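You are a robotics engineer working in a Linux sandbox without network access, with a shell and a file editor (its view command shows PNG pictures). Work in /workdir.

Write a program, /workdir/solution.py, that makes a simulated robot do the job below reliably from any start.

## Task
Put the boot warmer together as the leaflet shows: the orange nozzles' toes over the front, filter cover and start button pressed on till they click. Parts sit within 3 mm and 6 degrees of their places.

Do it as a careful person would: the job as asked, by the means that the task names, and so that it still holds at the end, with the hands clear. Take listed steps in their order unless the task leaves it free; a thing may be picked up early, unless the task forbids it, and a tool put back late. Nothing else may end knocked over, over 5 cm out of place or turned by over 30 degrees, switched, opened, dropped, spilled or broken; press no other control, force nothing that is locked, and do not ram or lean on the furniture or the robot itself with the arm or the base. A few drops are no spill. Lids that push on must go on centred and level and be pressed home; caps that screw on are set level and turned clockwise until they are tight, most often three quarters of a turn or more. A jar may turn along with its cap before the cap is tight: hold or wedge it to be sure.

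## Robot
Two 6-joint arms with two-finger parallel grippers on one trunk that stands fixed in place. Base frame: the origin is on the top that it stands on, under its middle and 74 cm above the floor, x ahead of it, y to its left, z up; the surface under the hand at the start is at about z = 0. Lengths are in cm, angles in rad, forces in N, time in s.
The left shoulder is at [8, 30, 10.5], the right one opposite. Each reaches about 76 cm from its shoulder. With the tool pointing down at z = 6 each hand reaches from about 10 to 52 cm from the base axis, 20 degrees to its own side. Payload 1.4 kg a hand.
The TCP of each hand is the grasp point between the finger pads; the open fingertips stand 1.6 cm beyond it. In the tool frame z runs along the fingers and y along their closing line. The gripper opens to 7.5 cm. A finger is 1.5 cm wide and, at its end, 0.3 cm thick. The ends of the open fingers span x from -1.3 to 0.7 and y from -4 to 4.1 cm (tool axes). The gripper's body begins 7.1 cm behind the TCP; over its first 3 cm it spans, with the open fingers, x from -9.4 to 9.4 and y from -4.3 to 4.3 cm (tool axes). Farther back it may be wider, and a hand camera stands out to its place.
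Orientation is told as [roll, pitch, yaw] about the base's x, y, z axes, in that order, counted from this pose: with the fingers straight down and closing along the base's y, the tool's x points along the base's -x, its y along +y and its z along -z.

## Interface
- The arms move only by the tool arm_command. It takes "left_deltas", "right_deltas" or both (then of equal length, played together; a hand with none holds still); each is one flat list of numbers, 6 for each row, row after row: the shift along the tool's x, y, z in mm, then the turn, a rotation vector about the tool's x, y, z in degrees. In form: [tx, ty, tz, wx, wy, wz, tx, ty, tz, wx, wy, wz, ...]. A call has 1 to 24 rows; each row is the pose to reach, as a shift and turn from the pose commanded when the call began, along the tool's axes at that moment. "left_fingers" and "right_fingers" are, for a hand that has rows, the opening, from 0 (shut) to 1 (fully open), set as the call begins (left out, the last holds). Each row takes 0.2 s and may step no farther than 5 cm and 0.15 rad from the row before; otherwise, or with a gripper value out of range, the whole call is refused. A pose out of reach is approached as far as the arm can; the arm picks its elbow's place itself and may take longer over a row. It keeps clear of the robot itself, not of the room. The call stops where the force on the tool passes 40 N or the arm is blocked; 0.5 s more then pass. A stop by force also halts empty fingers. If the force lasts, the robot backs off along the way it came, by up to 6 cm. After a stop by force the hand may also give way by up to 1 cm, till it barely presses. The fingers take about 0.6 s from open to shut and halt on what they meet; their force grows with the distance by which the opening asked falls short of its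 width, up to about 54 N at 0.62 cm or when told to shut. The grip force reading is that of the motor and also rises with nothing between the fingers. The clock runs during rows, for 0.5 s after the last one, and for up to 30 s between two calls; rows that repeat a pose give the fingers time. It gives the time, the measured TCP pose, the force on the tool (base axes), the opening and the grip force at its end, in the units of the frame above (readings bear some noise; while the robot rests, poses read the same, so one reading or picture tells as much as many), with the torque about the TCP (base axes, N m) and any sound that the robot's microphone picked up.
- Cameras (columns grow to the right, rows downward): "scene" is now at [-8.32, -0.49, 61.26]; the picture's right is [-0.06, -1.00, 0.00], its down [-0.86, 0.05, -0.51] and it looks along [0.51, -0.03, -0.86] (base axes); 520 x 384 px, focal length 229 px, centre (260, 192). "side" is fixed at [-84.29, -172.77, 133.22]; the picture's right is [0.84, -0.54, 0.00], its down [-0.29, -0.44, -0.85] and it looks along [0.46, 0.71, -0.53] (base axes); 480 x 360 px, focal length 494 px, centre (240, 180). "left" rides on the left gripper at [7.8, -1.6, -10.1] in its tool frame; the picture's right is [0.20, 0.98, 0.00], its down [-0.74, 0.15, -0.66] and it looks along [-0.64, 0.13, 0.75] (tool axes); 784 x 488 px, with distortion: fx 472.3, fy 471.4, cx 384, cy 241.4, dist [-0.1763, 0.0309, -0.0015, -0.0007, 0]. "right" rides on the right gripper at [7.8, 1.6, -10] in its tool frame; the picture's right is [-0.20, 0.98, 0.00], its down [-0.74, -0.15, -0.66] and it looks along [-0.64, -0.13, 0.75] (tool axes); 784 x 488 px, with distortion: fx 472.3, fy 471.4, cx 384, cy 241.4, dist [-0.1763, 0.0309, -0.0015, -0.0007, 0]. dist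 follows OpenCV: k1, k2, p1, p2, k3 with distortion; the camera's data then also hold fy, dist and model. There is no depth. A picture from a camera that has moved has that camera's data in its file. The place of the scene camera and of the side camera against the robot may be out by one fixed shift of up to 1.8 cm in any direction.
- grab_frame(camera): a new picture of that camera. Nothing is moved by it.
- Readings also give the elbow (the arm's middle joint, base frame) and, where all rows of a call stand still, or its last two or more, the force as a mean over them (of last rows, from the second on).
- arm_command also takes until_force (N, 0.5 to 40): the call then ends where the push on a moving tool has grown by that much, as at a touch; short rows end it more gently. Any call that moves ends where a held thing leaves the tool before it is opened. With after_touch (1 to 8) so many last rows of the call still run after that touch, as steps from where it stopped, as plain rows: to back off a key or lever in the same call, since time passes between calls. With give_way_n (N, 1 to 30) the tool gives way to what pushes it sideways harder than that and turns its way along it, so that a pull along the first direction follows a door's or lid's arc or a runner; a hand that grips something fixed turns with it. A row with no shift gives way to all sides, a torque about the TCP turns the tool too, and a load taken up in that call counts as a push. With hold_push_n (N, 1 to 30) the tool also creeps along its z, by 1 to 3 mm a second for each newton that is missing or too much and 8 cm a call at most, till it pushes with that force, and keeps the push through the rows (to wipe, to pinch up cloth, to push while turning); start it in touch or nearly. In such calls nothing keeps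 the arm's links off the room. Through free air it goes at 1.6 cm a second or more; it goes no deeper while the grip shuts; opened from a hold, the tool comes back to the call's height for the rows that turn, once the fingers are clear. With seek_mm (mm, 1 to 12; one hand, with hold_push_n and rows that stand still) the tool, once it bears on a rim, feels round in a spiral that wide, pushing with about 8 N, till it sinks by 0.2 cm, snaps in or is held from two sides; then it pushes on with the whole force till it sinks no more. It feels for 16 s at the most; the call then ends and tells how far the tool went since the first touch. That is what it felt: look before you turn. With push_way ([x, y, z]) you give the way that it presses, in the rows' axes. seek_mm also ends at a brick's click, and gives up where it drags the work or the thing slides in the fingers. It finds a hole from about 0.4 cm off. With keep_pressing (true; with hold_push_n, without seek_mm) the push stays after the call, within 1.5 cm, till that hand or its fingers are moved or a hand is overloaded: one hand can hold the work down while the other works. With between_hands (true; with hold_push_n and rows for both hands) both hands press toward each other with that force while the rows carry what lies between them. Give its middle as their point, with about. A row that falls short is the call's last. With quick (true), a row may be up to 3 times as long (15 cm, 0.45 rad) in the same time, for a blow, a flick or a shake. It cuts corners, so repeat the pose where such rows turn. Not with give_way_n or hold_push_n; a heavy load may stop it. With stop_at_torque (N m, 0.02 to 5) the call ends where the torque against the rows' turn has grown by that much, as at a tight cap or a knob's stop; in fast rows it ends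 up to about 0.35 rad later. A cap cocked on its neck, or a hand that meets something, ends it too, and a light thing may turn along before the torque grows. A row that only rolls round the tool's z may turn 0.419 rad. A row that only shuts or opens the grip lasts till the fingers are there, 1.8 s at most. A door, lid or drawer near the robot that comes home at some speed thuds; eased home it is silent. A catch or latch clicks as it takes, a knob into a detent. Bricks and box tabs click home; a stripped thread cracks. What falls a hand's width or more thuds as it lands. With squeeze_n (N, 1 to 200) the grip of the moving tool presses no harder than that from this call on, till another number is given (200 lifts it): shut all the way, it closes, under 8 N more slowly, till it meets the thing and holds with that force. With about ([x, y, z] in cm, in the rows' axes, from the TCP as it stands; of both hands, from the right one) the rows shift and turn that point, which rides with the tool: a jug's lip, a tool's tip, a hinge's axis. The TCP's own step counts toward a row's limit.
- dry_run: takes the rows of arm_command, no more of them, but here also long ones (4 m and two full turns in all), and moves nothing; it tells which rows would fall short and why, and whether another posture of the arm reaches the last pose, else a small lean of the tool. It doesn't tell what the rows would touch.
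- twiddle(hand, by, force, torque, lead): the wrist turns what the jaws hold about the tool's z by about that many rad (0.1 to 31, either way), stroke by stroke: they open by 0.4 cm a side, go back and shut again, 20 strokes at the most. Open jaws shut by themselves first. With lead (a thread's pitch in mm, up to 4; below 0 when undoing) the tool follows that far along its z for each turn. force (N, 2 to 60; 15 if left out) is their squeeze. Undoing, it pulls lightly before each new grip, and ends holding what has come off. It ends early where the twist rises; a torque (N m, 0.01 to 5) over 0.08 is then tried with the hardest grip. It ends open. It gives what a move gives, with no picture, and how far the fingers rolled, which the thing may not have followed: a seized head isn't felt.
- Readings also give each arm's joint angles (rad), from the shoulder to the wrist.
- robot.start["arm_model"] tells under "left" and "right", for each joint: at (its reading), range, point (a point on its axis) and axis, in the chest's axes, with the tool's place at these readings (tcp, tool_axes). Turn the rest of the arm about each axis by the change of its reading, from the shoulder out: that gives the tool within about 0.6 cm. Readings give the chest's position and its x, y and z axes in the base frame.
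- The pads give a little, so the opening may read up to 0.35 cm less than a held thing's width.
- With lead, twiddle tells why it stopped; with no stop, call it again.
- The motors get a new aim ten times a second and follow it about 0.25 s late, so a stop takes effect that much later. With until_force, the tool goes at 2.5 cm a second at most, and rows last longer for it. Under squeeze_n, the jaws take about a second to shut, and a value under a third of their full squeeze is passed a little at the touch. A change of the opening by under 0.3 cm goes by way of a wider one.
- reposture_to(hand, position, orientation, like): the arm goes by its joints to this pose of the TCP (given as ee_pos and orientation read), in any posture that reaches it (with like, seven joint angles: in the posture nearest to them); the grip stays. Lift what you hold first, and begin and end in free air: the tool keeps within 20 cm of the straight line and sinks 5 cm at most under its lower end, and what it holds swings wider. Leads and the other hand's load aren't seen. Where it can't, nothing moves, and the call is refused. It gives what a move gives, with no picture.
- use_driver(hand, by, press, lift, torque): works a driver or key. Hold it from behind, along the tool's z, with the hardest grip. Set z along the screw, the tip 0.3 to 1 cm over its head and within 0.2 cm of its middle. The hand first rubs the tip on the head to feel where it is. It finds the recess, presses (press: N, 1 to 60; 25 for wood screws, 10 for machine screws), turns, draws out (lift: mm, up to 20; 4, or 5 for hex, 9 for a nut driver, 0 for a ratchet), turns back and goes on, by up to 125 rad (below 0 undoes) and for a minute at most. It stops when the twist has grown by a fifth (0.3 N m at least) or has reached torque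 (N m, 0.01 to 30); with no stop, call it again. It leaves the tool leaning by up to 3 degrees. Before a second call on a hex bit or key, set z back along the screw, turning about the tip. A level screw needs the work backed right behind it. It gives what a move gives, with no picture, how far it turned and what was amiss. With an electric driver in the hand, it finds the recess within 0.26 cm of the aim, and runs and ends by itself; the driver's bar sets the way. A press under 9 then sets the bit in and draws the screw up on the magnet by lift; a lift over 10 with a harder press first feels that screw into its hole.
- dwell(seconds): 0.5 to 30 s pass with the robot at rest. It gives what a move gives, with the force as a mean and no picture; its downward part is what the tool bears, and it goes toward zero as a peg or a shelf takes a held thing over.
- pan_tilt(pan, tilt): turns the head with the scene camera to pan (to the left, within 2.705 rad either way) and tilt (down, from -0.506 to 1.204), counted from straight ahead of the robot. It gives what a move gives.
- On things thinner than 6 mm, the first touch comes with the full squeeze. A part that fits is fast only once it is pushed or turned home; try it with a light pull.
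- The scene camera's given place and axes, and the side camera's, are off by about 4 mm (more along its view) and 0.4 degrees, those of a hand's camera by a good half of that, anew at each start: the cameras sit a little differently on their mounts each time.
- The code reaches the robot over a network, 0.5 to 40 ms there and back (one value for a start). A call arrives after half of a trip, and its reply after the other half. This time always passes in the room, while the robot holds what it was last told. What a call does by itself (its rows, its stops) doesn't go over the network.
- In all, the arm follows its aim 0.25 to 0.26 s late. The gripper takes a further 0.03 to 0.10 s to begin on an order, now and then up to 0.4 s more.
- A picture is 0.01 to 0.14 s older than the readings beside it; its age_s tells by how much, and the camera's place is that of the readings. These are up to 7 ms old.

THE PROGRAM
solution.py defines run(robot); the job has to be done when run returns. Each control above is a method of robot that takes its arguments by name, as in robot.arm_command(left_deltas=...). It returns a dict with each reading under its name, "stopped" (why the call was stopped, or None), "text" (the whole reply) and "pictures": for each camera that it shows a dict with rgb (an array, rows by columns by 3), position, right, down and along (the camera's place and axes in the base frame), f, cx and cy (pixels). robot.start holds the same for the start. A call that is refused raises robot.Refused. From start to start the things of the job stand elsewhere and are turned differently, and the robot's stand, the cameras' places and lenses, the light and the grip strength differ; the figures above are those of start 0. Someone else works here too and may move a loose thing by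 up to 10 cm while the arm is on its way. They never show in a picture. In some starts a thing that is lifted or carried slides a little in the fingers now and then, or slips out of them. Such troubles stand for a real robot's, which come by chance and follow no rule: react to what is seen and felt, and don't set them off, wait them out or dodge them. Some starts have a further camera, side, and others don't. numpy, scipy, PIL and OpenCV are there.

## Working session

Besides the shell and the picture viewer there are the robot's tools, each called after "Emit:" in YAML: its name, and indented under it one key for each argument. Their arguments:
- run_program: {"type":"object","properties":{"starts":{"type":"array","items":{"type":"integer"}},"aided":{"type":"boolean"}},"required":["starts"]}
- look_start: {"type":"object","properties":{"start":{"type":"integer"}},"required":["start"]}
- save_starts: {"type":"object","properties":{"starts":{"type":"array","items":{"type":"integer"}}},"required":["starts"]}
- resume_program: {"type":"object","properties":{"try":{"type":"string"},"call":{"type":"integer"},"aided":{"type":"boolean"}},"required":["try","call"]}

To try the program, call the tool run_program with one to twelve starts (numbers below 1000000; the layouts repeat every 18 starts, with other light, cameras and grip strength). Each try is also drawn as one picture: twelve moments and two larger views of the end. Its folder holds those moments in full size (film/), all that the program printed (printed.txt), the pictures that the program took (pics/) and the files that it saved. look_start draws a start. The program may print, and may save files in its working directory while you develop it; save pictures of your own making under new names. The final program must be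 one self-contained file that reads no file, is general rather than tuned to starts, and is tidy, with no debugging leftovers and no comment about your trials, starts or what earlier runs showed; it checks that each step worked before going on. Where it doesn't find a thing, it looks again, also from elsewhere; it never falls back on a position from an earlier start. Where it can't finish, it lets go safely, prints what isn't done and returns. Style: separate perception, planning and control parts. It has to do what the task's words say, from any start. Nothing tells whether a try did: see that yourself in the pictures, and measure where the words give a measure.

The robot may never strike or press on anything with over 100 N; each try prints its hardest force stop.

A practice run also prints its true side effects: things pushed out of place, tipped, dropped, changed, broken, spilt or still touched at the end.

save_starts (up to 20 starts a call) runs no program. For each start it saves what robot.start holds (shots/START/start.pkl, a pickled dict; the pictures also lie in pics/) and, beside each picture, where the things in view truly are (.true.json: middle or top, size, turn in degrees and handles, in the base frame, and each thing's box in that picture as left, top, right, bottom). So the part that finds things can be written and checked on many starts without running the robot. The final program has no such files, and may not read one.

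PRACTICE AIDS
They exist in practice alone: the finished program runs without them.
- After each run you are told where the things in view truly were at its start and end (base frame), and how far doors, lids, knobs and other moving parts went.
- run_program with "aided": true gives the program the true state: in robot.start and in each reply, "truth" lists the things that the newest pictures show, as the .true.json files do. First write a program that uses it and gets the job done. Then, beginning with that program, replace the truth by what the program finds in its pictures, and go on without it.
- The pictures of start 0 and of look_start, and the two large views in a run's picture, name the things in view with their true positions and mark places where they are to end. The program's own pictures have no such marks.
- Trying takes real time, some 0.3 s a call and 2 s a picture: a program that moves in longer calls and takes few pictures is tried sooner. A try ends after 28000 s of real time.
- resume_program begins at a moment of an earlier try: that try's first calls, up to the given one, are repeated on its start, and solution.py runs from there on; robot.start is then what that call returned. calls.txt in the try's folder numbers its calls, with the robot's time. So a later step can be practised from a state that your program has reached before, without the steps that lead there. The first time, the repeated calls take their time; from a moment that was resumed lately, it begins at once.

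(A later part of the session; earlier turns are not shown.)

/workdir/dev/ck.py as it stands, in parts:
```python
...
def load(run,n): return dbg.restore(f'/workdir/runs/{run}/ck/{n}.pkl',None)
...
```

```bash
cd /workdir; cp dev/cand_049.py solution.py; L=runs/050_start311/log.txt; grep -n "SETBACK\|TRANSFER\|FOUND\|IMPASSE\|DOUBT\|RESTART\|heard" $L | cut -c1-190 | head -60; cat runs/050_start*/log.txt | grep -c RESTART
```

```text
11:FOUND base[ 28.2 -20.9   3.4]t0 pan[37.5 -4.7  0.8]t0 leafl[ 64.1 -15.7  12.5]t0 teal[39.2 15.3  3.4]t0 butto[30.5 15.3  0.9]t0 orang[ 38.  -56.1   3.2]t0 air[ 30.1 -50.6   1.6]t0 black[ 
30:FOUND cedar[ 56.9 -55.2   1.6]t0 black[14.4 -2.8  3.7]t0 cover[ 20.5 -64.4   1.9]t0 MISSING ['orange nozzle']
35:FOUND orang[28.   6.7  3.2]t0 MISSING []
38:TRANSFER drip pan right at [37.7 -4.8 -0. ] -> slot [ 27.6 -16.6   5. ] lean 0 tilt 30 wide 6.7 cost 1.1 real 191s
65:TRANSFER air filter right at [ 30.  -50.5   0. ] -> slot [ 19.6 -26.6   5.4] lean 0 tilt 20 wide 5.4 cost 0.2 real 246s
98:TRANSFER cedar cartridge right at [ 57.1 -55.4  -0. ] -> slot [ 24.  -26.1   5.5] lean 0 tilt 40 wide 4.6 cost 0.6 real 317s
134:TRANSFER filter cover right at [ 20.5 -64.8  -0. ] -> slot [ 21.7 -26.3   5.4] lean 0 tilt 10 wide 7.5 cost 0.1 real 395s
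171:#148 269 r n4 [ 22.01 -26.32  10.54] lag [-0.03  0.01  0.39] [ 0.  -0.2 -0.2] F [0 1 4] o0.0 g0   {'heard': 'snap'}
177:TRANSFER start button right at [30.5 15.2 -0. ] -> slot [ 38.1 -24.6   5.3] lean 0 tilt 20 wide 5.0 cost 0.1 real 487s
217:#188 333 r n4 [ 38.39 -24.52   8.32] lag [0.9  0.18 2.46] [ 0.7 -3.9  0.1] F [ 3  0 14] o0.0 g41   {'heard': 'snap'}
224:TRANSFER grey tube left at [44.6  6.5 -0. ] -> slot [ 16.8 -17.9   5.9] lean 0 tilt 30 wide 6.2 cost 0.1 real 604s
253:TRANSFER grey tube right at [ 32.4 -38.2   0. ] -> slot [ 38.3 -15.3   5.8] lean 0 tilt 20 wide 6.2 cost 0.0 real 675s
279:TRANSFER grey tube right at [15.  10.6  0. ] -> slot [ 31.1 -16.2   5.8] lean 0 tilt 20 wide 6.2 cost 0.0 real 736s
307:TRANSFER grey tube right at [ 17.1 -40.7   0. ] -> slot [ 23.9 -17.1   5.8] lean 0 tilt 20 wide 6.2 cost 0.1 real 791s
333:TRANSFER teal nozzle right at [ 40.5 -45.4   0. ] -> slot [ 31.1 -16.2  14.4] lean 0 tilt 30 wide 6.2 cost 0.1 real 848s
362:TRANSFER teal nozzle right at [39.2 15.3 -0. ] -> slot [ 23.9 -17.   14.4] lean 0 tilt 40 wide 6.2 cost 0.3 real 888s
389:TRANSFER black tube left at [14.3 -2.8 -0. ] -> slot [ 16.8 -17.8  14.4] lean 0 tilt 40 wide 6.2 cost 0.2 real 949s
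418:TRANSFER black tube right at [ 44.1 -35.8  -0. ] -> slot [ 38.3 -15.4  14.4] lean 0 tilt 30 wide 6.2 cost 0.2 real 1013s
444:TRANSFER orange nozzle left at [29.3  6.8 -0. ] -> table [34.7 37.5  0. ] lean 0 tilt 10 wide 7.5 cost 4.4 real 1079s
462:#389 647 l n3 [36.08 37.49  5.59] lag [-0.07  0.05  0.1 ] [ 0.  -0.1 -0. ] F [2 1 1] o7.49 g0 {'fingers': 1.0}  {'heard': 'thud, thud, thud, thud'}
469:FOUND MISSING ['orange nozzle']
472:FOUND MISSING ['orange nozzle']
477:FOUND MISSING ['orange nozzle']
480:FOUND MISSING ['orange nozzle']
485:FOUND MISSING ['orange nozzle']
490:FOUND MISSING ['orange nozzle']
495:FOUND MISSING ['orange nozzle']
498:FOUND MISSING ['orange nozzle']
503:FOUND MISSING ['orange nozzle']
506:FOUND MISSING ['orange nozzle']
511:FOUND MISSING ['orange nozzle']
516:FOUND MISSING ['orange nozzle']
521:FOUND MISSING ['orange nozzle']
524:TRANSFER orange nozzle right at [ 36.7 -56.3  -0. ] -> table [28.9  0.7  0. ] lean 0 tilt 10 wide 5.7 cost 4.2 real 1410s
527:SETBACK the orange nozzle is not where it was
532:FOUND orang[ 34.2 -62.2   1.9]t90 MISSING ['orange nozzle']
535:FOUND MISSING ['orange nozzle']
540:FOUND MISSING ['orange nozzle']
545:FOUND MISSING ['orange nozzle']
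548:FOUND MISSING ['orange nozzle']
553:FOUND MISSING ['orange nozzle']
558:FOUND MISSING ['orange nozzle']
562:FOUND MISSING ['orange nozzle']
567:FOUND MISSING ['orange nozzle']
570:FOUND MISSING ['orange nozzle']
575:FOUND MISSING ['orange nozzle']
578:FOUND MISSING ['orange nozzle']
583:FOUND MISSING ['orange nozzle']
586:FOUND MISSING ['orange nozzle']
589:TRANSFER orange nozzle right at [ 30.1 -59.7  -0. ] -> table [20.2  1.1  0. ] lean 0 tilt 10 wide 7.5 cost 4.9 real 1711s
592:SETBACK the orange nozzle is not where it was
597:FOUND MISSING ['orange nozzle']
600:FOUND MISSING ['orange nozzle']
603:FOUND MISSING ['orange nozzle']
606:FOUND MISSING ['orange nozzle']
611:FOUND MISSING ['orange nozzle']
615:FOUND MISSING ['orange nozzle']
620:FOUND MISSING ['orange nozzle']
625:FOUND MISSING ['orange nozzle']
630:FOUND MISSING ['orange nozzle']
7
```

View /workdir/runs/050_start311/film.png

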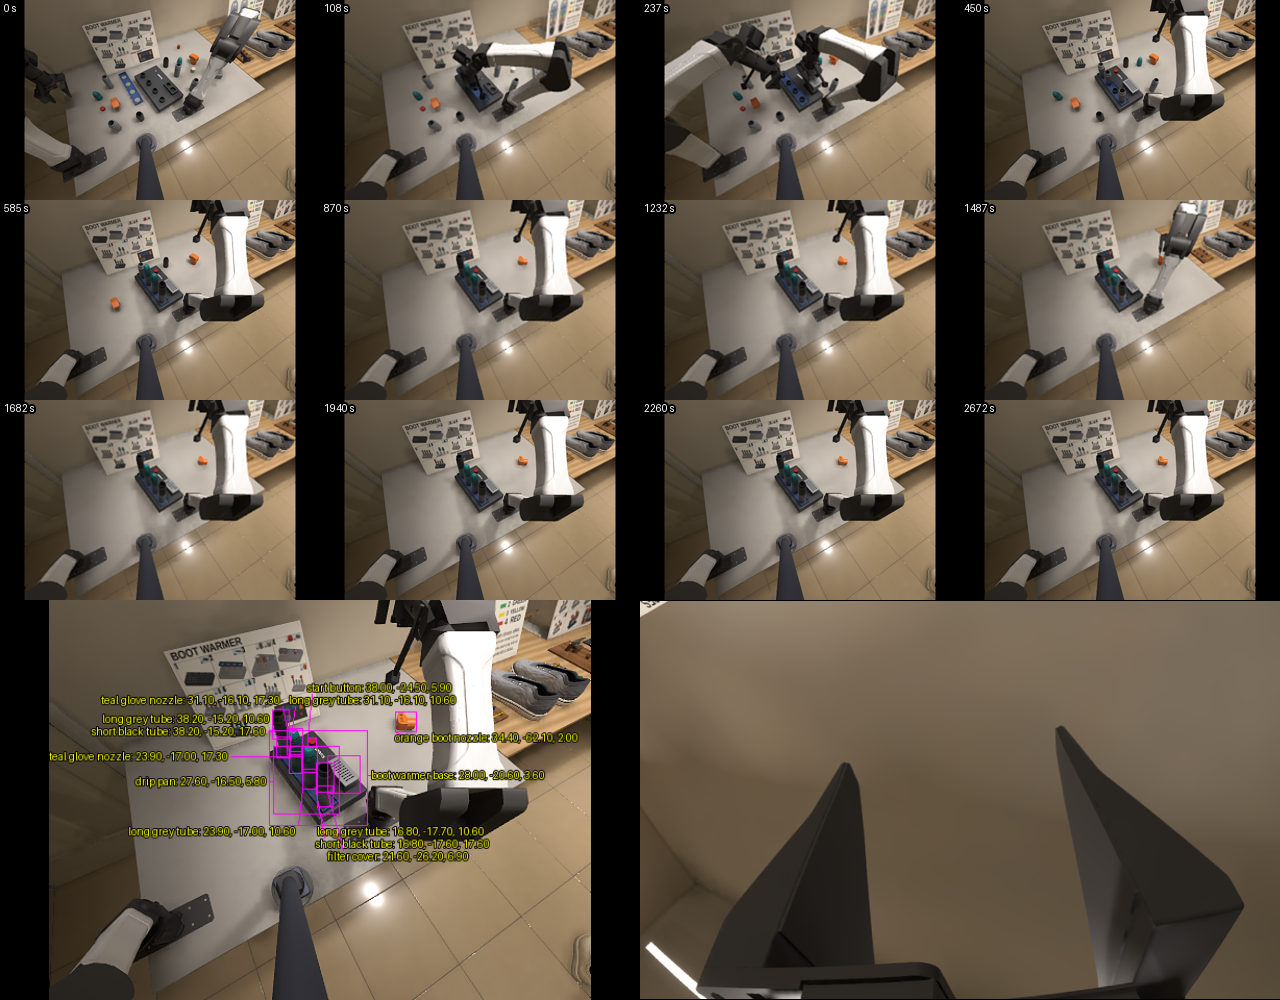

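```bash
cd /workdir && cmp solution.py dev/cand_049.py && echo same && grep -n "TABLE_SPOTS" -r src | head -20 && wc -l src/*.py
```

```text
same
src/40_planning.py:64:    TABLE_SPOTS = box(np.arange(12, 48, 1.5), np.arange(-42, 43, 1.5), [0.0])
src/40_planning.py:406:        spots = self.TABLE_SPOTS
src/40_planning.py:424:        spots = self.random.permutation(self.TABLE_SPOTS)[:affordable] if anywhere else self.free_spots(body)
   164 src/10_geometry.py
   405 src/20_models.py
   943 src/30_perception.py
   509 src/40_planning.py
   163 src/50_control.py
   441 src/60_job.py
  2625 total
```

```bash
cd /workdir && ls runs/050_start311 | head -30 && sed -n 505,540p runs/050_start311/log.txt | cut -c1-220
```

```text
calls.txt
ck
film
film.png
log.txt
looks.pkl
moves.pkl
ov
pics
printed.txt
solution.py
#422 LOOK 143 right orang:0.96/0.4 | err LOST:orang
FOUND MISSING ['orange nozzle']
#423 801 r n16 [ 32.89 -43.79  39.83] lag [-0.07 -0.01 -0.34] [ 0.5  0.6 -0.6] F [-1  0 -2] o7.49 g0   
#424 802 r n0 [ 32.88 -43.79  39.83] lag [-0.08 -0.01 -0.34] [ 0.5  0.6 -0.5] F [ 0  0 -1] o7.49 g0   
#425 808 l n12 [30.02 30.46 17.24] lag [ 0.18 -0.03  0.1 ] [-0.2 -0.9 -0.2] F [0 1 1] o7.49 g0 {'fingers': 1.0}  
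#426 LOOK 144 left [ALIAS orang 0.32/1.0>0.38/1.0] orang:0.32/1.0? | err LOST:orang
FOUND MISSING ['orange nozzle']
#427 818 l n12 [32.79 43.9  39.99] lag [-0.01  0.11 -0.45] [-0.3  0.5  0.2] F [-1 -1 -1] o7.49 g0   
#428 819 l n0 [32.81 43.83 40.32] lag [ 0.02  0.04 -0.13] [-0.1  0.2  0.2] F [-1  1 -2] o7.49 g0   
#429 825 l n18 [ 9.6  12.18 19.24] lag [0.17 0.01 0.05] [-0.3 -0.  -0.2] F [0 0 2] o7.49 g0 {'fingers': 1.0}  
#430 LOOK 145 left base:0.70/0.2 pan:0.86/0.5 grey:0.91/0.4 grey:0.93/0.4 teal:0.97/0.5 black:0.99/0.3 | err LOST:orang
FOUND MISSING ['orange nozzle']
#431 835 l n18 [32.8  43.75 40.14] lag [ 0.02 -0.03 -0.33] [-0.3  0.6  0.3] F [ 2 -1  0] o7.49 g0   
#432 836 l n0 [32.81 43.76 40.18] lag [ 0.04 -0.02 -0.29] [-0.2  0.4  0.1] F [ 0 -3 -5] o7.49 g0   
#433 840 r n18 [26.9  -1.34 17.96] lag [0.01 0.19 0.18] [ 0.8 -0.3  0.1] F [0 0 1] o7.49 g0 {'fingers': 1.0}  
#434 LOOK 146 right base:0.94/0.1 pan:0.91/0.3 grey:0.75/0.5 grey:0.89/0.4 teal:0.99/0.9 black:1.00/0.2 | err LOST:orang
FOUND MISSING ['orange nozzle']
#435 852 r n18 [ 32.92 -43.58  40.13] lag [-0.03  0.21 -0.05] [ 0.1  0.3 -0.1] F [ 1 -4  5] o7.49 g0   
#436 853 r n0 [ 32.87 -43.74  40.16] lag [-0.08  0.05 -0.02] [ 0.1  0.2 -0.2] F [0 1 0] o7.49 g0   
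TRANSFER orange nozzle right at [ 36.7 -56.3  -0. ] -> table [28.9  0.7  0. ] lean 0 tilt 10 wide 5.7 cost 4.2 real 1410s
#437 861 r n15 [ 35.92 -56.64  11.78] lag [ 0.14 -0.11 -0.01] [-0.1 -0.1 -0.2] F [-7  9 -4] o5.69 g0 {'fingers': 0.76}  
#438 LOOK 147 right [ALIAS orang 0.09/0.9>0.08/1.0] orang:0.09/0.9 | err LOST:orang LOST:orang
SETBACK the orange nozzle is not where it was
CHECKPOINT 438
#439 870 r n15 [ 32.85 -43.99  40.02] lag [-0.1  -0.19 -0.16] [-0.1  0.2  0. ] F [ 0 -2 -2] o5.69 g0   
#440 871 r n0 [ 32.94 -43.78  40.03] lag [-0.01  0.01 -0.15] [-0.2  0.2  0.3] F [ 0  0 -1] o5.69 g0   
#441 LOOK 148 scene base:0.98/0.2 pan:0.94/0.6 grey:0.87/0.5 grey:0.89/0.3 grey:0.94/0.3 cover:0.95/0.8 black:0.86/1.0 grey:0.95/0.2 teal:0.86/1.0 teal:0.92/1.0 black:0.90/1.0 [ALIAS orang 0.10/1.0>0.15/1.0] orang:0.10/1
FOUND orang[ 34.2 -62.2   1.9]t90 MISSING ['orange nozzle']
#442 877 r n14 [ 29.18 -54.19  16.71] lag [0.16 0.13 0.02] [-0.1 -0.4  0.4] F [-1  2 -1] o7.49 g0 {'fingers': 1.0}  
#443 LOOK 149 right orang:0.97/1.0* | err LOST:orang
FOUND MISSING ['orange nozzle']
#444 890 r n14 [ 32.74 -43.78  40.19] lag [-0.21  0.01  0.01] [ 0.2  0.1 -0.2] F [1 0 4] o7.49 g0   
#445 890 r n0 [ 32.84 -43.71  40.24] lag [-0.1   0.08  0.06] [ 0.1 -0.1 -0.1] F [-1  0  1] o7.49 g0   
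#446 894 l n13 [28.23 27.84 16.41] lag [0.1  0.07 0.18] [-0.5 -0.5  0.2] F [ 3 -3  3] o7.49 g0 {'fingers': 1.0}  
#447 LOOK 150 left [ALIAS orang 0.33/1.0>0.30/1.0] orang:0.33/1.0? | err LOST:orang
FOUND MISSING ['orange nozzle']
```

```bash
cd /workdir && sed -n 55,130p src/40_planning.py && sed -n 395,445p src/40_planning.py
```

```text
        return self.body.pose() @ self.facing @ self.grasp.tool


class Planner:
    """Clearances, free paths, viewpoints and grasps, for the world as it is estimated."""

    LEAST_GAP, LEAST_SLACK = 0.15, 0.07
    GRASP_SETS = (2.2, 10), (1.1, 5)  # room round the part and step of the tilts: first the easy, then the narrow grasps
    JOINT_REACH = np.array([40.0, 40.0, 35.0, 22.0, 17.0, 10.0])
    TABLE_SPOTS = box(np.arange(12, 48, 1.5), np.arange(-42, 43, 1.5), [0.0])

    def __init__(self, world):
        self.world = world
        self.random = np.random.default_rng(0)
        self.imagined = []  # obstacles that are not there yet
        self.absent = None  # a body that is thought away
        self.floor = 0.0    # raised while things may stand about unseen

    def seat(self, slot):
        return self.world.base.pose() @ slot.seat

    def misfit(self, body, slot):
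        """How far a body is from sitting in a slot: aside, above its seat, and turned or leaning."""
        seats = self.seat(slot) @ (slot.kind.turns() if slot.kind.symmetry else np.eye(4)[None])
        errors = inverse(seats) @ body.pose()
        angle = norm(to_twist(errors)[:, 3:]).min() if slot.kind.symmetry else lean_of(errors[0])
        return norm(errors[0, :2, 3]), errors[0, 2, 3], angle

    def gaps(self, centres, radii, obstacles, cap):
        """Least distance of each row of balls from the obstacles, given as (shape, pose)."""
        least = np.full(len(centres), cap)
        middles = centres.mean(1)
        reaches = (norm(centres - middles[:, None]) + radii).max(1)
        for shape, placed in obstacles:
            back = inverse(placed)
            rows = np.nonzero(shape.box_distance(carry(back, middles)) - reaches < least)[0]
            if len(rows):
                local = carry(back, centres[rows])
                distance = shape.box_distance(local) - radii
                close = distance < least[rows, None]
                distance[close] = shape.distance(local[close]) - np.broadcast_to(radii, close.shape)[close]
                least[rows] = np.minimum(least[rows], distance.min(1))
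        return least

    def clearance(self, hand, q, opening, load=None, ignore=(), cap=4.0):
        """Least distance of the arm and its load (shape, pose in the tool) from all else, for rows of joints."""
        bodies = [body for body in self.world.bodies if body.parent is not hand and body not in (self.absent, *ignore)]
        obstacles = [(body.shape, body.pose()) for body in bodies] + self.imagined
        tool = hand.links(q)[3]
        centres, radii = hand.balls(q)
        fingers = np.vstack([np.vstack([skin, FINGER_TIP]) + (0, side * opening / 2, 0) for side, skin in FINGER_SKINS.items()])
        points = fingers if load is None else np.vstack([fingers, carry(load[1], load[0].skin)])
        points = carry(tool, points)
        upper, fore, wrist = np.cumsum([len(balls) for balls in LINK_BALLS[:3]])
        least = np.minimum((centres[..., 2] - radii)[:, upper:].min(1), points[..., 2].min(1)) - self.floor
        shoulder = len(SHOULDER_BALLS)  # it hardly strays, so a gap there counts threefold
        least = np.minimum.reduce([least, 3 * self.gaps(centres[:, :shoulder], radii[:shoulder], obstacles, cap / 3),
                                   self.gaps(centres[:, shoulder:fore], radii[shoulder:fore], obstacles, cap),
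                                   self.gaps(centres[:, fore:], radii[fore:], obstacles, cap),
                                   self.gaps(points, 0.0, obstacles, cap)])
        for leaflet in self.world.all_of(LEAFLET):
            wall = leaflet.shape.high[0] - 2
            least = np.minimum(least, wall - carry(inverse(leaflet.pose()), centres)[..., 0].max(1) - 2)
        ends = np.concatenate([centres[:, wrist:], points[:, ::5]], 1)
        end_radii = np.r_[radii[wrist:], np.zeros(ends.shape[1] - len(radii[wrist:]))]
        own = norm(ends[:, :, None] - centres[:, None, :upper]) - np.maximum(end_radii, 1.0)[:, None] - radii[:upper]
        other = self.world.other(hand)
        moving = np.vstack([np.column_stack(other.balls(other.q)), np.column_stack(other.fist(other.q))]) + (0, 0, 0, 1.2)
        foreign = np.vstack([POLE_BALLS, other.column(), moving])
        return np.minimum.reduce([least, own.min((1, 2)), self.ball_gap(ends, end_radii, self.feet()),
                                  self.ball_gap(centres, radii, foreign) - 1.0, self.ball_gap(ends, end_radii, foreign) - 0.3,
                                  self.ball_gap(*hand.fist(q), moving) - 1.0])

    def feet(self):
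        return np.vstack([POLE_BALLS[:1]] + [hand.foot() for hand in self.world.hands])

                break
        return Transfer(self.world.hands[h], body, grasps[g], facings[np.argmin(pick[h, g])],
                        goals[np.argmin(onward[h, g])], slot, total[h, g])

    def elbow_room(self, body, points, cap):
        """Least distance of each row of points from the other things and from the robot's feet."""
        obstacles = [(other.shape, other.pose()) for other in self.world.bodies if other is not body]
        return np.minimum(self.gaps(points, 0.0, obstacles, cap), self.ball_gap(points, 0.0, self.feet()) - 3)

    def free_spots(self, body):
        """Places on the table with room round them, a few within easy reach of either arm and of both."""
        spots = self.TABLE_SPOTS
        room = self.elbow_room(body, spots[:, None] + UP, 10.0)
        room = np.where(room > 4.0, room + self.random.normal(0, 0.3, len(room)), -np.inf)
        left, right = (np.abs(norm(spots + UP - hand.kinematics.origin) - 32) for hand in self.world.hands)
        chosen = []
        for stretch in (np.maximum(left, right), left, right) * 2:
            best = np.argmax(room - 0.3 * stretch)
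            if np.isfinite(room[best]):
                chosen.append(best)
                room[norm(spots - spots[best]) < 9] = -np.inf
        return spots[chosen]

    def stops(self, body, rests, anywhere=0):
        """Poses in which a body can be set down in these ways: at the free spots, or that many from all over the table."""
        kind = body.kind
        ways = [turn("z", yaw * DEG) @ rest for rest in rests
                for yaw in range(0, 360, 360 if kind.symmetry == 0 and abs(rest[2, 2]) > 0.99 else 30)]
        affordable = 400000 // (len(ways) * len(kind.shape.skin))
        spots = self.random.permutation(self.TABLE_SPOTS)[:affordable] if anywhere else self.free_spots(body)
        stops = (pose(position=spots)[:, None] @ np.array(ways)).reshape(-1, 4, 4)
        stops = stops[self.elbow_room(body, carry(stops, kind.shape.skin), 3.0) > 1.5]
        return self.random.permutation(stops)[:anywhere] if anywhere else stops

    def detour(self, body, room, step, slot, aversion, anywhere=0):
        """The first move of the cheapest way to the slot (if any) that sets the body down for a new grasp."""
        kind, fallen = body.kind, lean_of(body.pose()) > 1.0
        grasps = grasps_of(kind, room, step, fallen, spares=body.parent is not None or room < 2)
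        own = np.array([grasp.cost for grasp in grasps])
        stops = self.stops(body, kind.rests() if fallen else kind.rests()[:1], anywhere)
        if not len(stops):
            return Transfer(None, body, None, None, None, None, np.inf)
        goals = (stops[:, None] @ kind.turns()).reshape(-1, 4, 4)
        costs = np.array([self.station_costs(hand, body, grasps, goals, LIFT, False) for hand in self.world.hands])
        at_stop = costs.reshape(2, len(grasps), len(stops), -1).min(3)
        direct = self.slot_costs(body, grasps, slot)[1].min(2) if slot else np.zeros((2, len(grasps)))
        to_go = direct = np.where([grasp.spare for grasp in grasps], np.inf, direct)
        for _ in range(2):
            from_stop = STOP_COST + (at_stop + (to_go + own)[..., None]).min((0, 1))
            to_go = np.minimum(direct, (at_stop + from_stop).min(2))
        return self.best_move(body, grasps, costs + np.repeat(from_stop, len(kind.turns())), goals, None, aversion)
```

```bash
cd /workdir && grep -n "TRANSFER\|SETBACK\|thud" runs/050_start311/log.txt | cut -c1-200 | head -40; ls runs/050_start311/pics | head -5; ls shots | wc -l; ls shots | head -40 | tr '\n' ' '; grep -n "class World" -A60 src/30_perception.py | head -130
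```

```text
38:TRANSFER drip pan right at [37.7 -4.8 -0. ] -> slot [ 27.6 -16.6   5. ] lean 0 tilt 30 wide 6.7 cost 1.1 real 191s
65:TRANSFER air filter right at [ 30.  -50.5   0. ] -> slot [ 19.6 -26.6   5.4] lean 0 tilt 20 wide 5.4 cost 0.2 real 246s
98:TRANSFER cedar cartridge right at [ 57.1 -55.4  -0. ] -> slot [ 24.  -26.1   5.5] lean 0 tilt 40 wide 4.6 cost 0.6 real 317s
134:TRANSFER filter cover right at [ 20.5 -64.8  -0. ] -> slot [ 21.7 -26.3   5.4] lean 0 tilt 10 wide 7.5 cost 0.1 real 395s
177:TRANSFER start button right at [30.5 15.2 -0. ] -> slot [ 38.1 -24.6   5.3] lean 0 tilt 20 wide 5.0 cost 0.1 real 487s
224:TRANSFER grey tube left at [44.6  6.5 -0. ] -> slot [ 16.8 -17.9   5.9] lean 0 tilt 30 wide 6.2 cost 0.1 real 604s
253:TRANSFER grey tube right at [ 32.4 -38.2   0. ] -> slot [ 38.3 -15.3   5.8] lean 0 tilt 20 wide 6.2 cost 0.0 real 675s
279:TRANSFER grey tube right at [15.  10.6  0. ] -> slot [ 31.1 -16.2   5.8] lean 0 tilt 20 wide 6.2 cost 0.0 real 736s
307:TRANSFER grey tube right at [ 17.1 -40.7   0. ] -> slot [ 23.9 -17.1   5.8] lean 0 tilt 20 wide 6.2 cost 0.1 real 791s
333:TRANSFER teal nozzle right at [ 40.5 -45.4   0. ] -> slot [ 31.1 -16.2  14.4] lean 0 tilt 30 wide 6.2 cost 0.1 real 848s
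362:TRANSFER teal nozzle right at [39.2 15.3 -0. ] -> slot [ 23.9 -17.   14.4] lean 0 tilt 40 wide 6.2 cost 0.3 real 888s
389:TRANSFER black tube left at [14.3 -2.8 -0. ] -> slot [ 16.8 -17.8  14.4] lean 0 tilt 40 wide 6.2 cost 0.2 real 949s
418:TRANSFER black tube right at [ 44.1 -35.8  -0. ] -> slot [ 38.3 -15.4  14.4] lean 0 tilt 30 wide 6.2 cost 0.2 real 1013s
444:TRANSFER orange nozzle left at [29.3  6.8 -0. ] -> table [34.7 37.5  0. ] lean 0 tilt 10 wide 7.5 cost 4.4 real 1079s
462:#389 647 l n3 [36.08 37.49  5.59] lag [-0.07  0.05  0.1 ] [ 0.  -0.1 -0. ] F [2 1 1] o7.49 g0 {'fingers': 1.0}  {'heard': 'thud, thud, thud, thud'}
524:TRANSFER orange nozzle right at [ 36.7 -56.3  -0. ] -> table [28.9  0.7  0. ] lean 0 tilt 10 wide 5.7 cost 4.2 real 1410s
527:SETBACK the orange nozzle is not where it was
589:TRANSFER orange nozzle right at [ 30.1 -59.7  -0. ] -> table [20.2  1.1  0. ] lean 0 tilt 10 wide 7.5 cost 4.9 real 1711s
592:SETBACK the orange nozzle is not where it was
652:TRANSFER orange nozzle right at [ 30.1 -59.7  -0. ] -> table [22.1 -0.7  0. ] lean 0 tilt 30 wide 7.5 cost 4.8 real 2057s
655:SETBACK the orange nozzle is not where it was
661:TRANSFER orange nozzle right at [ 30.1 -59.7  -0. ] -> table [30.7 -1.1  0. ] lean 0 tilt 50 wide 7.5 cost 5.8 real 2153s
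664:SETBACK the orange nozzle is not where it was
678:TRANSFER orange nozzle right at [ 30.1 -59.7  -0. ] -> table [31.1 -0.7  0. ] lean 0 tilt 10 wide 7.5 cost 6.3 real 2291s
681:SETBACK the orange nozzle is not where it was
695:TRANSFER orange nozzle right at [ 30.1 -59.7  -0. ] -> table [22.1  0.8  0. ] lean 0 tilt 30 wide 7.5 cost 6.7 real 2435s
698:SETBACK the orange nozzle is not where it was
712:TRANSFER orange nozzle right at [ 30.1 -59.7  -0. ] -> table [30.7 -2.6  0. ] lean 0 tilt 10 wide 7.5 cost 6.9 real 2577s
715:SETBACK the orange nozzle is not where it was
729:TRANSFER orange nozzle right at [ 30.1 -59.7  -0. ] -> table [23.2 -2.6  0. ] lean 0 tilt 10 wide 7.5 cost 7.0 real 2707s
732:SETBACK the orange nozzle is not where it was
746:TRANSFER orange nozzle right at [ 30.1 -59.7  -0. ] -> table [29.6 -0.7  0. ] lean 0 tilt 10 wide 7.5 cost 7.0 real 2849s
749:SETBACK the orange nozzle is not where it was
763:TRANSFER orange nozzle right at [ 30.1 -59.7  -0. ] -> table [28.1  6.8  0. ] lean 0 tilt 20 wide 7.5 cost 7.0 real 2979s
766:SETBACK the orange nozzle is not where it was
780:TRANSFER orange nozzle right at [ 30.1 -59.7  -0. ] -> table [23.6 -0.7  0. ] lean 0 tilt 10 wide 7.5 cost 7.0 real 3117s
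783:SETBACK the orange nozzle is not where it was
797:TRANSFER orange nozzle right at [ 30.1 -59.7  -0. ] -> table [23.6 -0.7  0. ] lean 0 tilt 10 wide 7.5 cost 7.0 real 3245s
800:SETBACK the orange nozzle is not where it was
814:TRANSFER orange nozzle right at [ 30.1 -59.7  -0. ] -> table [21.7 -1.1  0. ] lean 0 tilt 10 wide 7.5 cost 7.0 real 3362s
000_left.json
000_left.png
000_right.json
000_right.png
000_scene.json
18
0 1 10 11 12 13 14 15 16 17 2 3 4 5 6 7 8 9 653:class World:
654-    """What is known of the room: the arms, the cameras and the things."""
655-
656-    GOOD_SUPPORT, FAIR_SUPPORT, POOR_SUPPORT = 0.72, 0.55, 0.42
657-    GOOD_MERIT, FAIR_MERIT = 0.68, 0.45
658-
659-    def __init__(self, start):
660-        self.estimator = Filter()
661-        self.hands = [Hand(name, start, self.estimator) for name in ("left", "right")]
662-        self.scene_camera = SceneCamera(self.estimator)
663-        self.plates = [Plate(hand) for hand in self.hands]
664-        self.bodies = []
665-        self.steps = leaflet_steps()
666-        self.slots = [slot for step in self.steps for slot in step]
667-        self.phantoms = []  # kind and place of what a close look did not bear out
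668-        self.handled = []   # the kinds that a hand has taken hold of
669-
670-    def other(self, hand):
671-        return self.hands[1 - self.hands.index(hand)]
672-
673-    def all_of(self, kind):
674-        return [body for body in self.bodies if body.kind is kind]
675-
676-    @property
677-    def base(self):
678-        return self.all_of(BASE)[0]
679-
680-    def on_base(self):
681-        return [body for body in self.bodies if isinstance(body.parent, Body)]
682-
683-    def adrift(self, kind):
684-        """The things of a kind that are lost, and neither held nor taken to be on their seats."""
685-        return [body for body in self.all_of(kind) if body.lost and not body.seated and body.parent not in self.hands]
686-
687-    def doubted(self):
688-        """The things that are due for a close look, those that have just turned up first."""
689-        return sorted((body for body in self.bodies if body.doubted), key=lambda body: body.lost)
690-
691-    def missing(self):
692-        """The kinds of which not all are accounted for."""
693-        return [kind for kind in KINDS if len(self.all_of(kind)) - len(self.adrift(kind)) < kind.count]
694-
695-    def give_up(self, body):
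696-        """Takes it that a close look has not borne a body out."""
697-        body.lost = True
698-        self.phantoms.append((body.kind, body.middle()))
699-
700-    def disproofs(self, kind, point):
701-        """How often a close look has not found that kind at a point."""
702-        return sum(what is kind and norm(spot - point) < max(1.5, 0.3 * kind.shape.radius) for what, spot in self.phantoms)
703-
704-    def sight(self, camera, data):
705-        picture = Picture(data)
706-        camera.take(picture)
707-        return Sight(picture, camera, self)
708-
709-    def match(self, sight, thing, extra=0.0):
710-        """Fits a thing within its uncertainty; a search that ends poorly gives way to a clearly better, plainer fit."""
711-        expected, floor, screens = inverse(sight.camera.pose()) @ thing.pose(), self.floor(sight, thing), sight.screens(thing)
712-        uncertainty = self.estimator.uncertainty(thing, sight.camera) + extra + floor
713-        best = sight.fit(thing.shape, expected, uncertainty, screens)
```

```bash
cd /workdir && grep -h "TRANSFER.*-> table" runs/04[5-9]_start*/log.txt runs/050_start*/log.txt 2>/dev/null | sed 's/.*-> table//' | cut -c1-24 | head -150 | tr '\n' ';'; echo; f=$(ls shots/*/pics/*scene*.true.json shots/*/*scene*.true.json 2>/dev/null | head -1); echo $f; python3 -c "
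import json,sys
d=json.load(open('$f'))
print(json.dumps(d)[:2500])"
```

```text
 [31.1 12.7  0. ] lean 0; [34.1 15.7  0. ] lean 0; [31.1  3.7  0. ] lean 0; [34.1 11.3  0. ] lean 0; [ 36.  -38.8   0. ] lea; [ 36.  -32.8   0. ] lea; [16.5 -7.5  0. ] lean 0; [21.  0.  0.] lean 0 ti; [36.7 37.9  0. ] lean 0; [ 35.2 -20.6   0. ] lea; [ 18. -12.   0.] lean 0; [ 20.2 -14.6   0. ] lea; [ 33.2 -39.    0. ] lea; [19.5 -9.   0. ] lean 0; [39.2  0.   0. ] lean 0; [33.   1.3  0. ] lean 0; [ 36.  -25.7   0. ] lea; [16.5 -9.   0. ] lean 0; [44.2 36.4  0. ] lean 0; [ 36.7 -20.6   0. ] lea; [ 14.2 -10.1   0. ] lea; [ 34.9 -26.2   0. ] lea; [18.  9.  0.] lean 0 ti; [34.7 37.5  0. ] lean 0; [28.9  0.7  0. ] lean 0; [20.2  1.1  0. ] lean 0; [22.1 -0.7  0. ] lean 0; [30.7 -1.1  0. ] lean 0; [31.1 -0.7  0. ] lean 0; [22.1  0.8  0. ] lean 0; [30.7 -2.6  0. ] lean 0; [23.2 -2.6  0. ] lean 0; [29.6 -0.7  0. ] lean 0; [28.1  6.8  0. ] lean 0; [23.6 -0.7  0. ] lean 0; [23.6 -0.7  0. ] lean 0; [21.7 -1.1  0. ] lean 0; [30.7 -2.6  0. ] lean 0; [31.1 -0.7  0. ] lean 0; [22.1 -0.7  0. ] lean 0; [ 35.2 -40.9   0. ] lea; [ 36.7 -22.1   0. ] lea; [18.   1.3  0. ] lean 0; [ 35.2 -40.9   0. ] lea; [18.7 -1.1  0. ] lean 0; [18.7 -1.1  0. ] lean 0; [15.  0.  0.] lean 0 ti; [37.1 23.2  0. ] lean 0; [17.2 -1.1  0. ] lean 0;
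shots/0/pics/000_scene.true.json
{"time_s": 0.0, "things": [{"name": "boot warmer base", "centre": [32.5, -10.4, 3.6], "size": [30.0, 18.0, 7.2], "yaw": -169.0, "tilt": 0, "foot_top_z": [0.0, 7.2], "box": [243, 128, 329, 223]}, {"name": "drip pan", "centre": [35.4, 7.9, 0.8], "size": [28.0, 5.6, 1.6], "yaw": -3.0, "tilt": 0, "foot_top_z": [0.0, 1.6], "box": [211, 137, 235, 211]}, {"name": "long grey tube", "centre": [45.7, 22.8, 5.2], "size": [4.0, 4.0, 10.3], "yaw": 136.0, "tilt": 0, "foot_top_z": [0.0, 10.3], "box": [167, 124, 187, 155]}, {"name": "long grey tube", "centre": [7.7, 14.9, 5.2], "size": [4.0, 4.0, 10.3], "yaw": -146.0, "tilt": 0, "foot_top_z": [0.0, 10.3], "box": [179, 241, 204, 267]}, {"name": "long grey tube", "centre": [17.3, -38.9, 5.2], "size": [4.0, 4.0, 10.3], "yaw": 23.0, "tilt": 0, "foot_top_z": [0.0, 10.3]}, {"name": "long grey tube", "centre": [50.1, -42.5, 5.2], "size": [4.0, 4.0, 10.3], "yaw": -57.0, "tilt": 0, "foot_top_z": [0.0, 10.3], "box": [359, 107, 380, 136]}, {"name": "short black tube", "centre": [25.3, 36.1, 3.7], "size": [4.0, 4.0, 7.3], "yaw": -178.0, "tilt": 0, "foot_top_z": [0.0, 7.3], "box": [110, 187, 136, 210]}, {"name": "orange boot nozzle", "centre": [23.5, 16.8, 3.2], "size": [4.0, 6.6, 6.4], "yaw": -104.0, "tilt": 0, "foot_top_z": [0.0, 6.4], "box": [179, 186, 202, 210]}, {"name": "teal glove nozzle", "centre": [37.9, 19.4, 3.4], "size": [4.0, 4.0, 6.8], "yaw": -91.0, "tilt": 0, "foot_top_z": [0.0, 6.8], "box": [180, 152, 196, 173]}, {"name": "short black tube", "centre": [22.8, -28.9, 3.7], "size": [4.0, 4.0, 7.3], "yaw": -133.0, "tilt": 0, "foot_top_z": [0.0, 7.3], "box": [339, 182, 360, 205]}, {"name": "orange boot nozzle", "centre": [29.6, -44.0, 3.2], "size": [4.0, 6.6, 6.4], "yaw": -95.0, "tilt": 0, "foot_top_z": [0.0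, 6.4]}, {"name": "teal glove nozzle", "centre": [35.8, -37.5, 3.4], "size": [4.0, 4.0, 6.8], "yaw": -76.0, "tilt": 0, "foot_top_z": [0.0, 6.8], "box": [355, 148, 373, 169]}, {"name": "air filter", "centre": [30.3, -28.5, 1.6], "size": [3.2, 3.2, 3.2], "yaw": -110.0, "tilt": 0, "foot_top_z": [0.0, 3.2], "box": [333, 169, 347, 183]}, {"name": "cedar cartridge", "centre": [49.7, -34.7, 1.6], "size": [2.4, 2.4, 3.2], "yaw": -58.0, "tilt": 0, "foot_top_z": [0.0, 3.2], "box": [339, 125, 348, 136]}, {"name": "filter cover", "centre": [40.5, -51.3, 1.9], "size": [9.9, 5.3, 3.8], "yaw": 95.0, "tilt": 0, "foot_top_z": [0.0, 3.8], "box": [380, 139, 386, 156]}, {"name": "start button", "centre": [23.7, 23.0, 0.9], "size": [2.8, 2.8
```

```bash
cd /workdir && python3 - <<'E'
import json,glob,cv2,numpy as np
tiles=[]
for s in range(18):
    im=cv2.imread(f'shots/{s}/pics/000_scene.png'); c=json.load(open(f'shots/{s}/pics/000_scene.json'))
    if s==0: print(c)
    th=json.load(open(f'shots/{s}/pics/000_scene.true.json'))['things']
    P=np.array(c['position']);R=np.array([c['right'],c['down'],c['along']])
    def pr(p):
        q=R@(np.array(p)-P); return (int(c['cx']+c['f']*q[0]/q[2]),int(c['cy']+c['f']*q[1]/q[2]))
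    pts=np.array([pr((x,y,0)) for x,y in [(12,-42),(46.5,-42),(46.5,42),(12,42)]])
    cv2.polylines(im,[pts],True,(0,0,255),1)
    cv2.circle(im,pr((34.7,37.5,0)),3,(255,0,0),-1)
    cv2.putText(im,str(s),(5,20),0,0.7,(255,255,255),2)
    tiles.append(cv2.resize(im,(390,288)))
    print(s,[(t['name'],t['centre'],t['yaw']) for t in th if 'leaf' in t['name'] or 'base' in t['name'] or 'table' in t['name']])
tiles+= [tiles[0]*0]*2
cv2.imwrite('/tmp/tables.png',np.vstack([np.hstack(tiles[i*5:i*5+5]) for i in range(4)]))
E
```

```text
{'position': [-8.32, -0.49, 61.26], 'right': [-0.0636, -0.998, 0.0], 'down': [-0.8599, 0.0548, -0.5075], 'along': [0.5065, -0.0323, -0.8616], 'f': 228.9, 'cx': 260.0, 'cy': 192.0, 'age_s': 0.041}
0 [('boot warmer base', [32.5, -10.4, 3.6], -169.0)]
1 [('boot warmer base', [34.3, 18.4, 3.6], 167.0)]
2 [('boot warmer base', [16.3, 1.2, 3.6], -85.0)]
3 [('boot warmer base', [26.1, 3.2, 3.6], 157.0)]
4 [('boot warmer base', [40.0, 7.3, 3.6], -91.0)]
5 [('boot warmer base', [28.0, -20.6, 3.6], 7.0)]
6 [('boot warmer base', [18.9, 4.1, 3.6], 80.0)]
7 [('boot warmer base', [35.8, 5.6, 3.6], -90.0)]
8 [('boot warmer base', [27.8, 5.1, 3.6], 97.0)]
9 [('boot warmer base', [34.5, -9.7, 3.6], -91.0)]
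10 [('boot warmer base', [31.3, 13.1, 3.6], 30.0)]
11 [('boot warmer base', [34.4, -3.3, 3.6], -89.0)]
12 [('boot warmer base', [35.0, 16.4, 3.6], -91.0)]
13 [('boot warmer base', [30.8, -4.4, 3.6], -90.0)]
14 [('boot warmer base', [23.3, -6.6, 3.6], 167.0)]
15 [('boot warmer base', [34.8, -14.0, 3.6], -89.0)]
16 [('boot warmer base', [39.1, -23.1, 3.6], -86.0)]
17 [('boot warmer base', [28.9, -15.4, 3.6], 176.0)]
```

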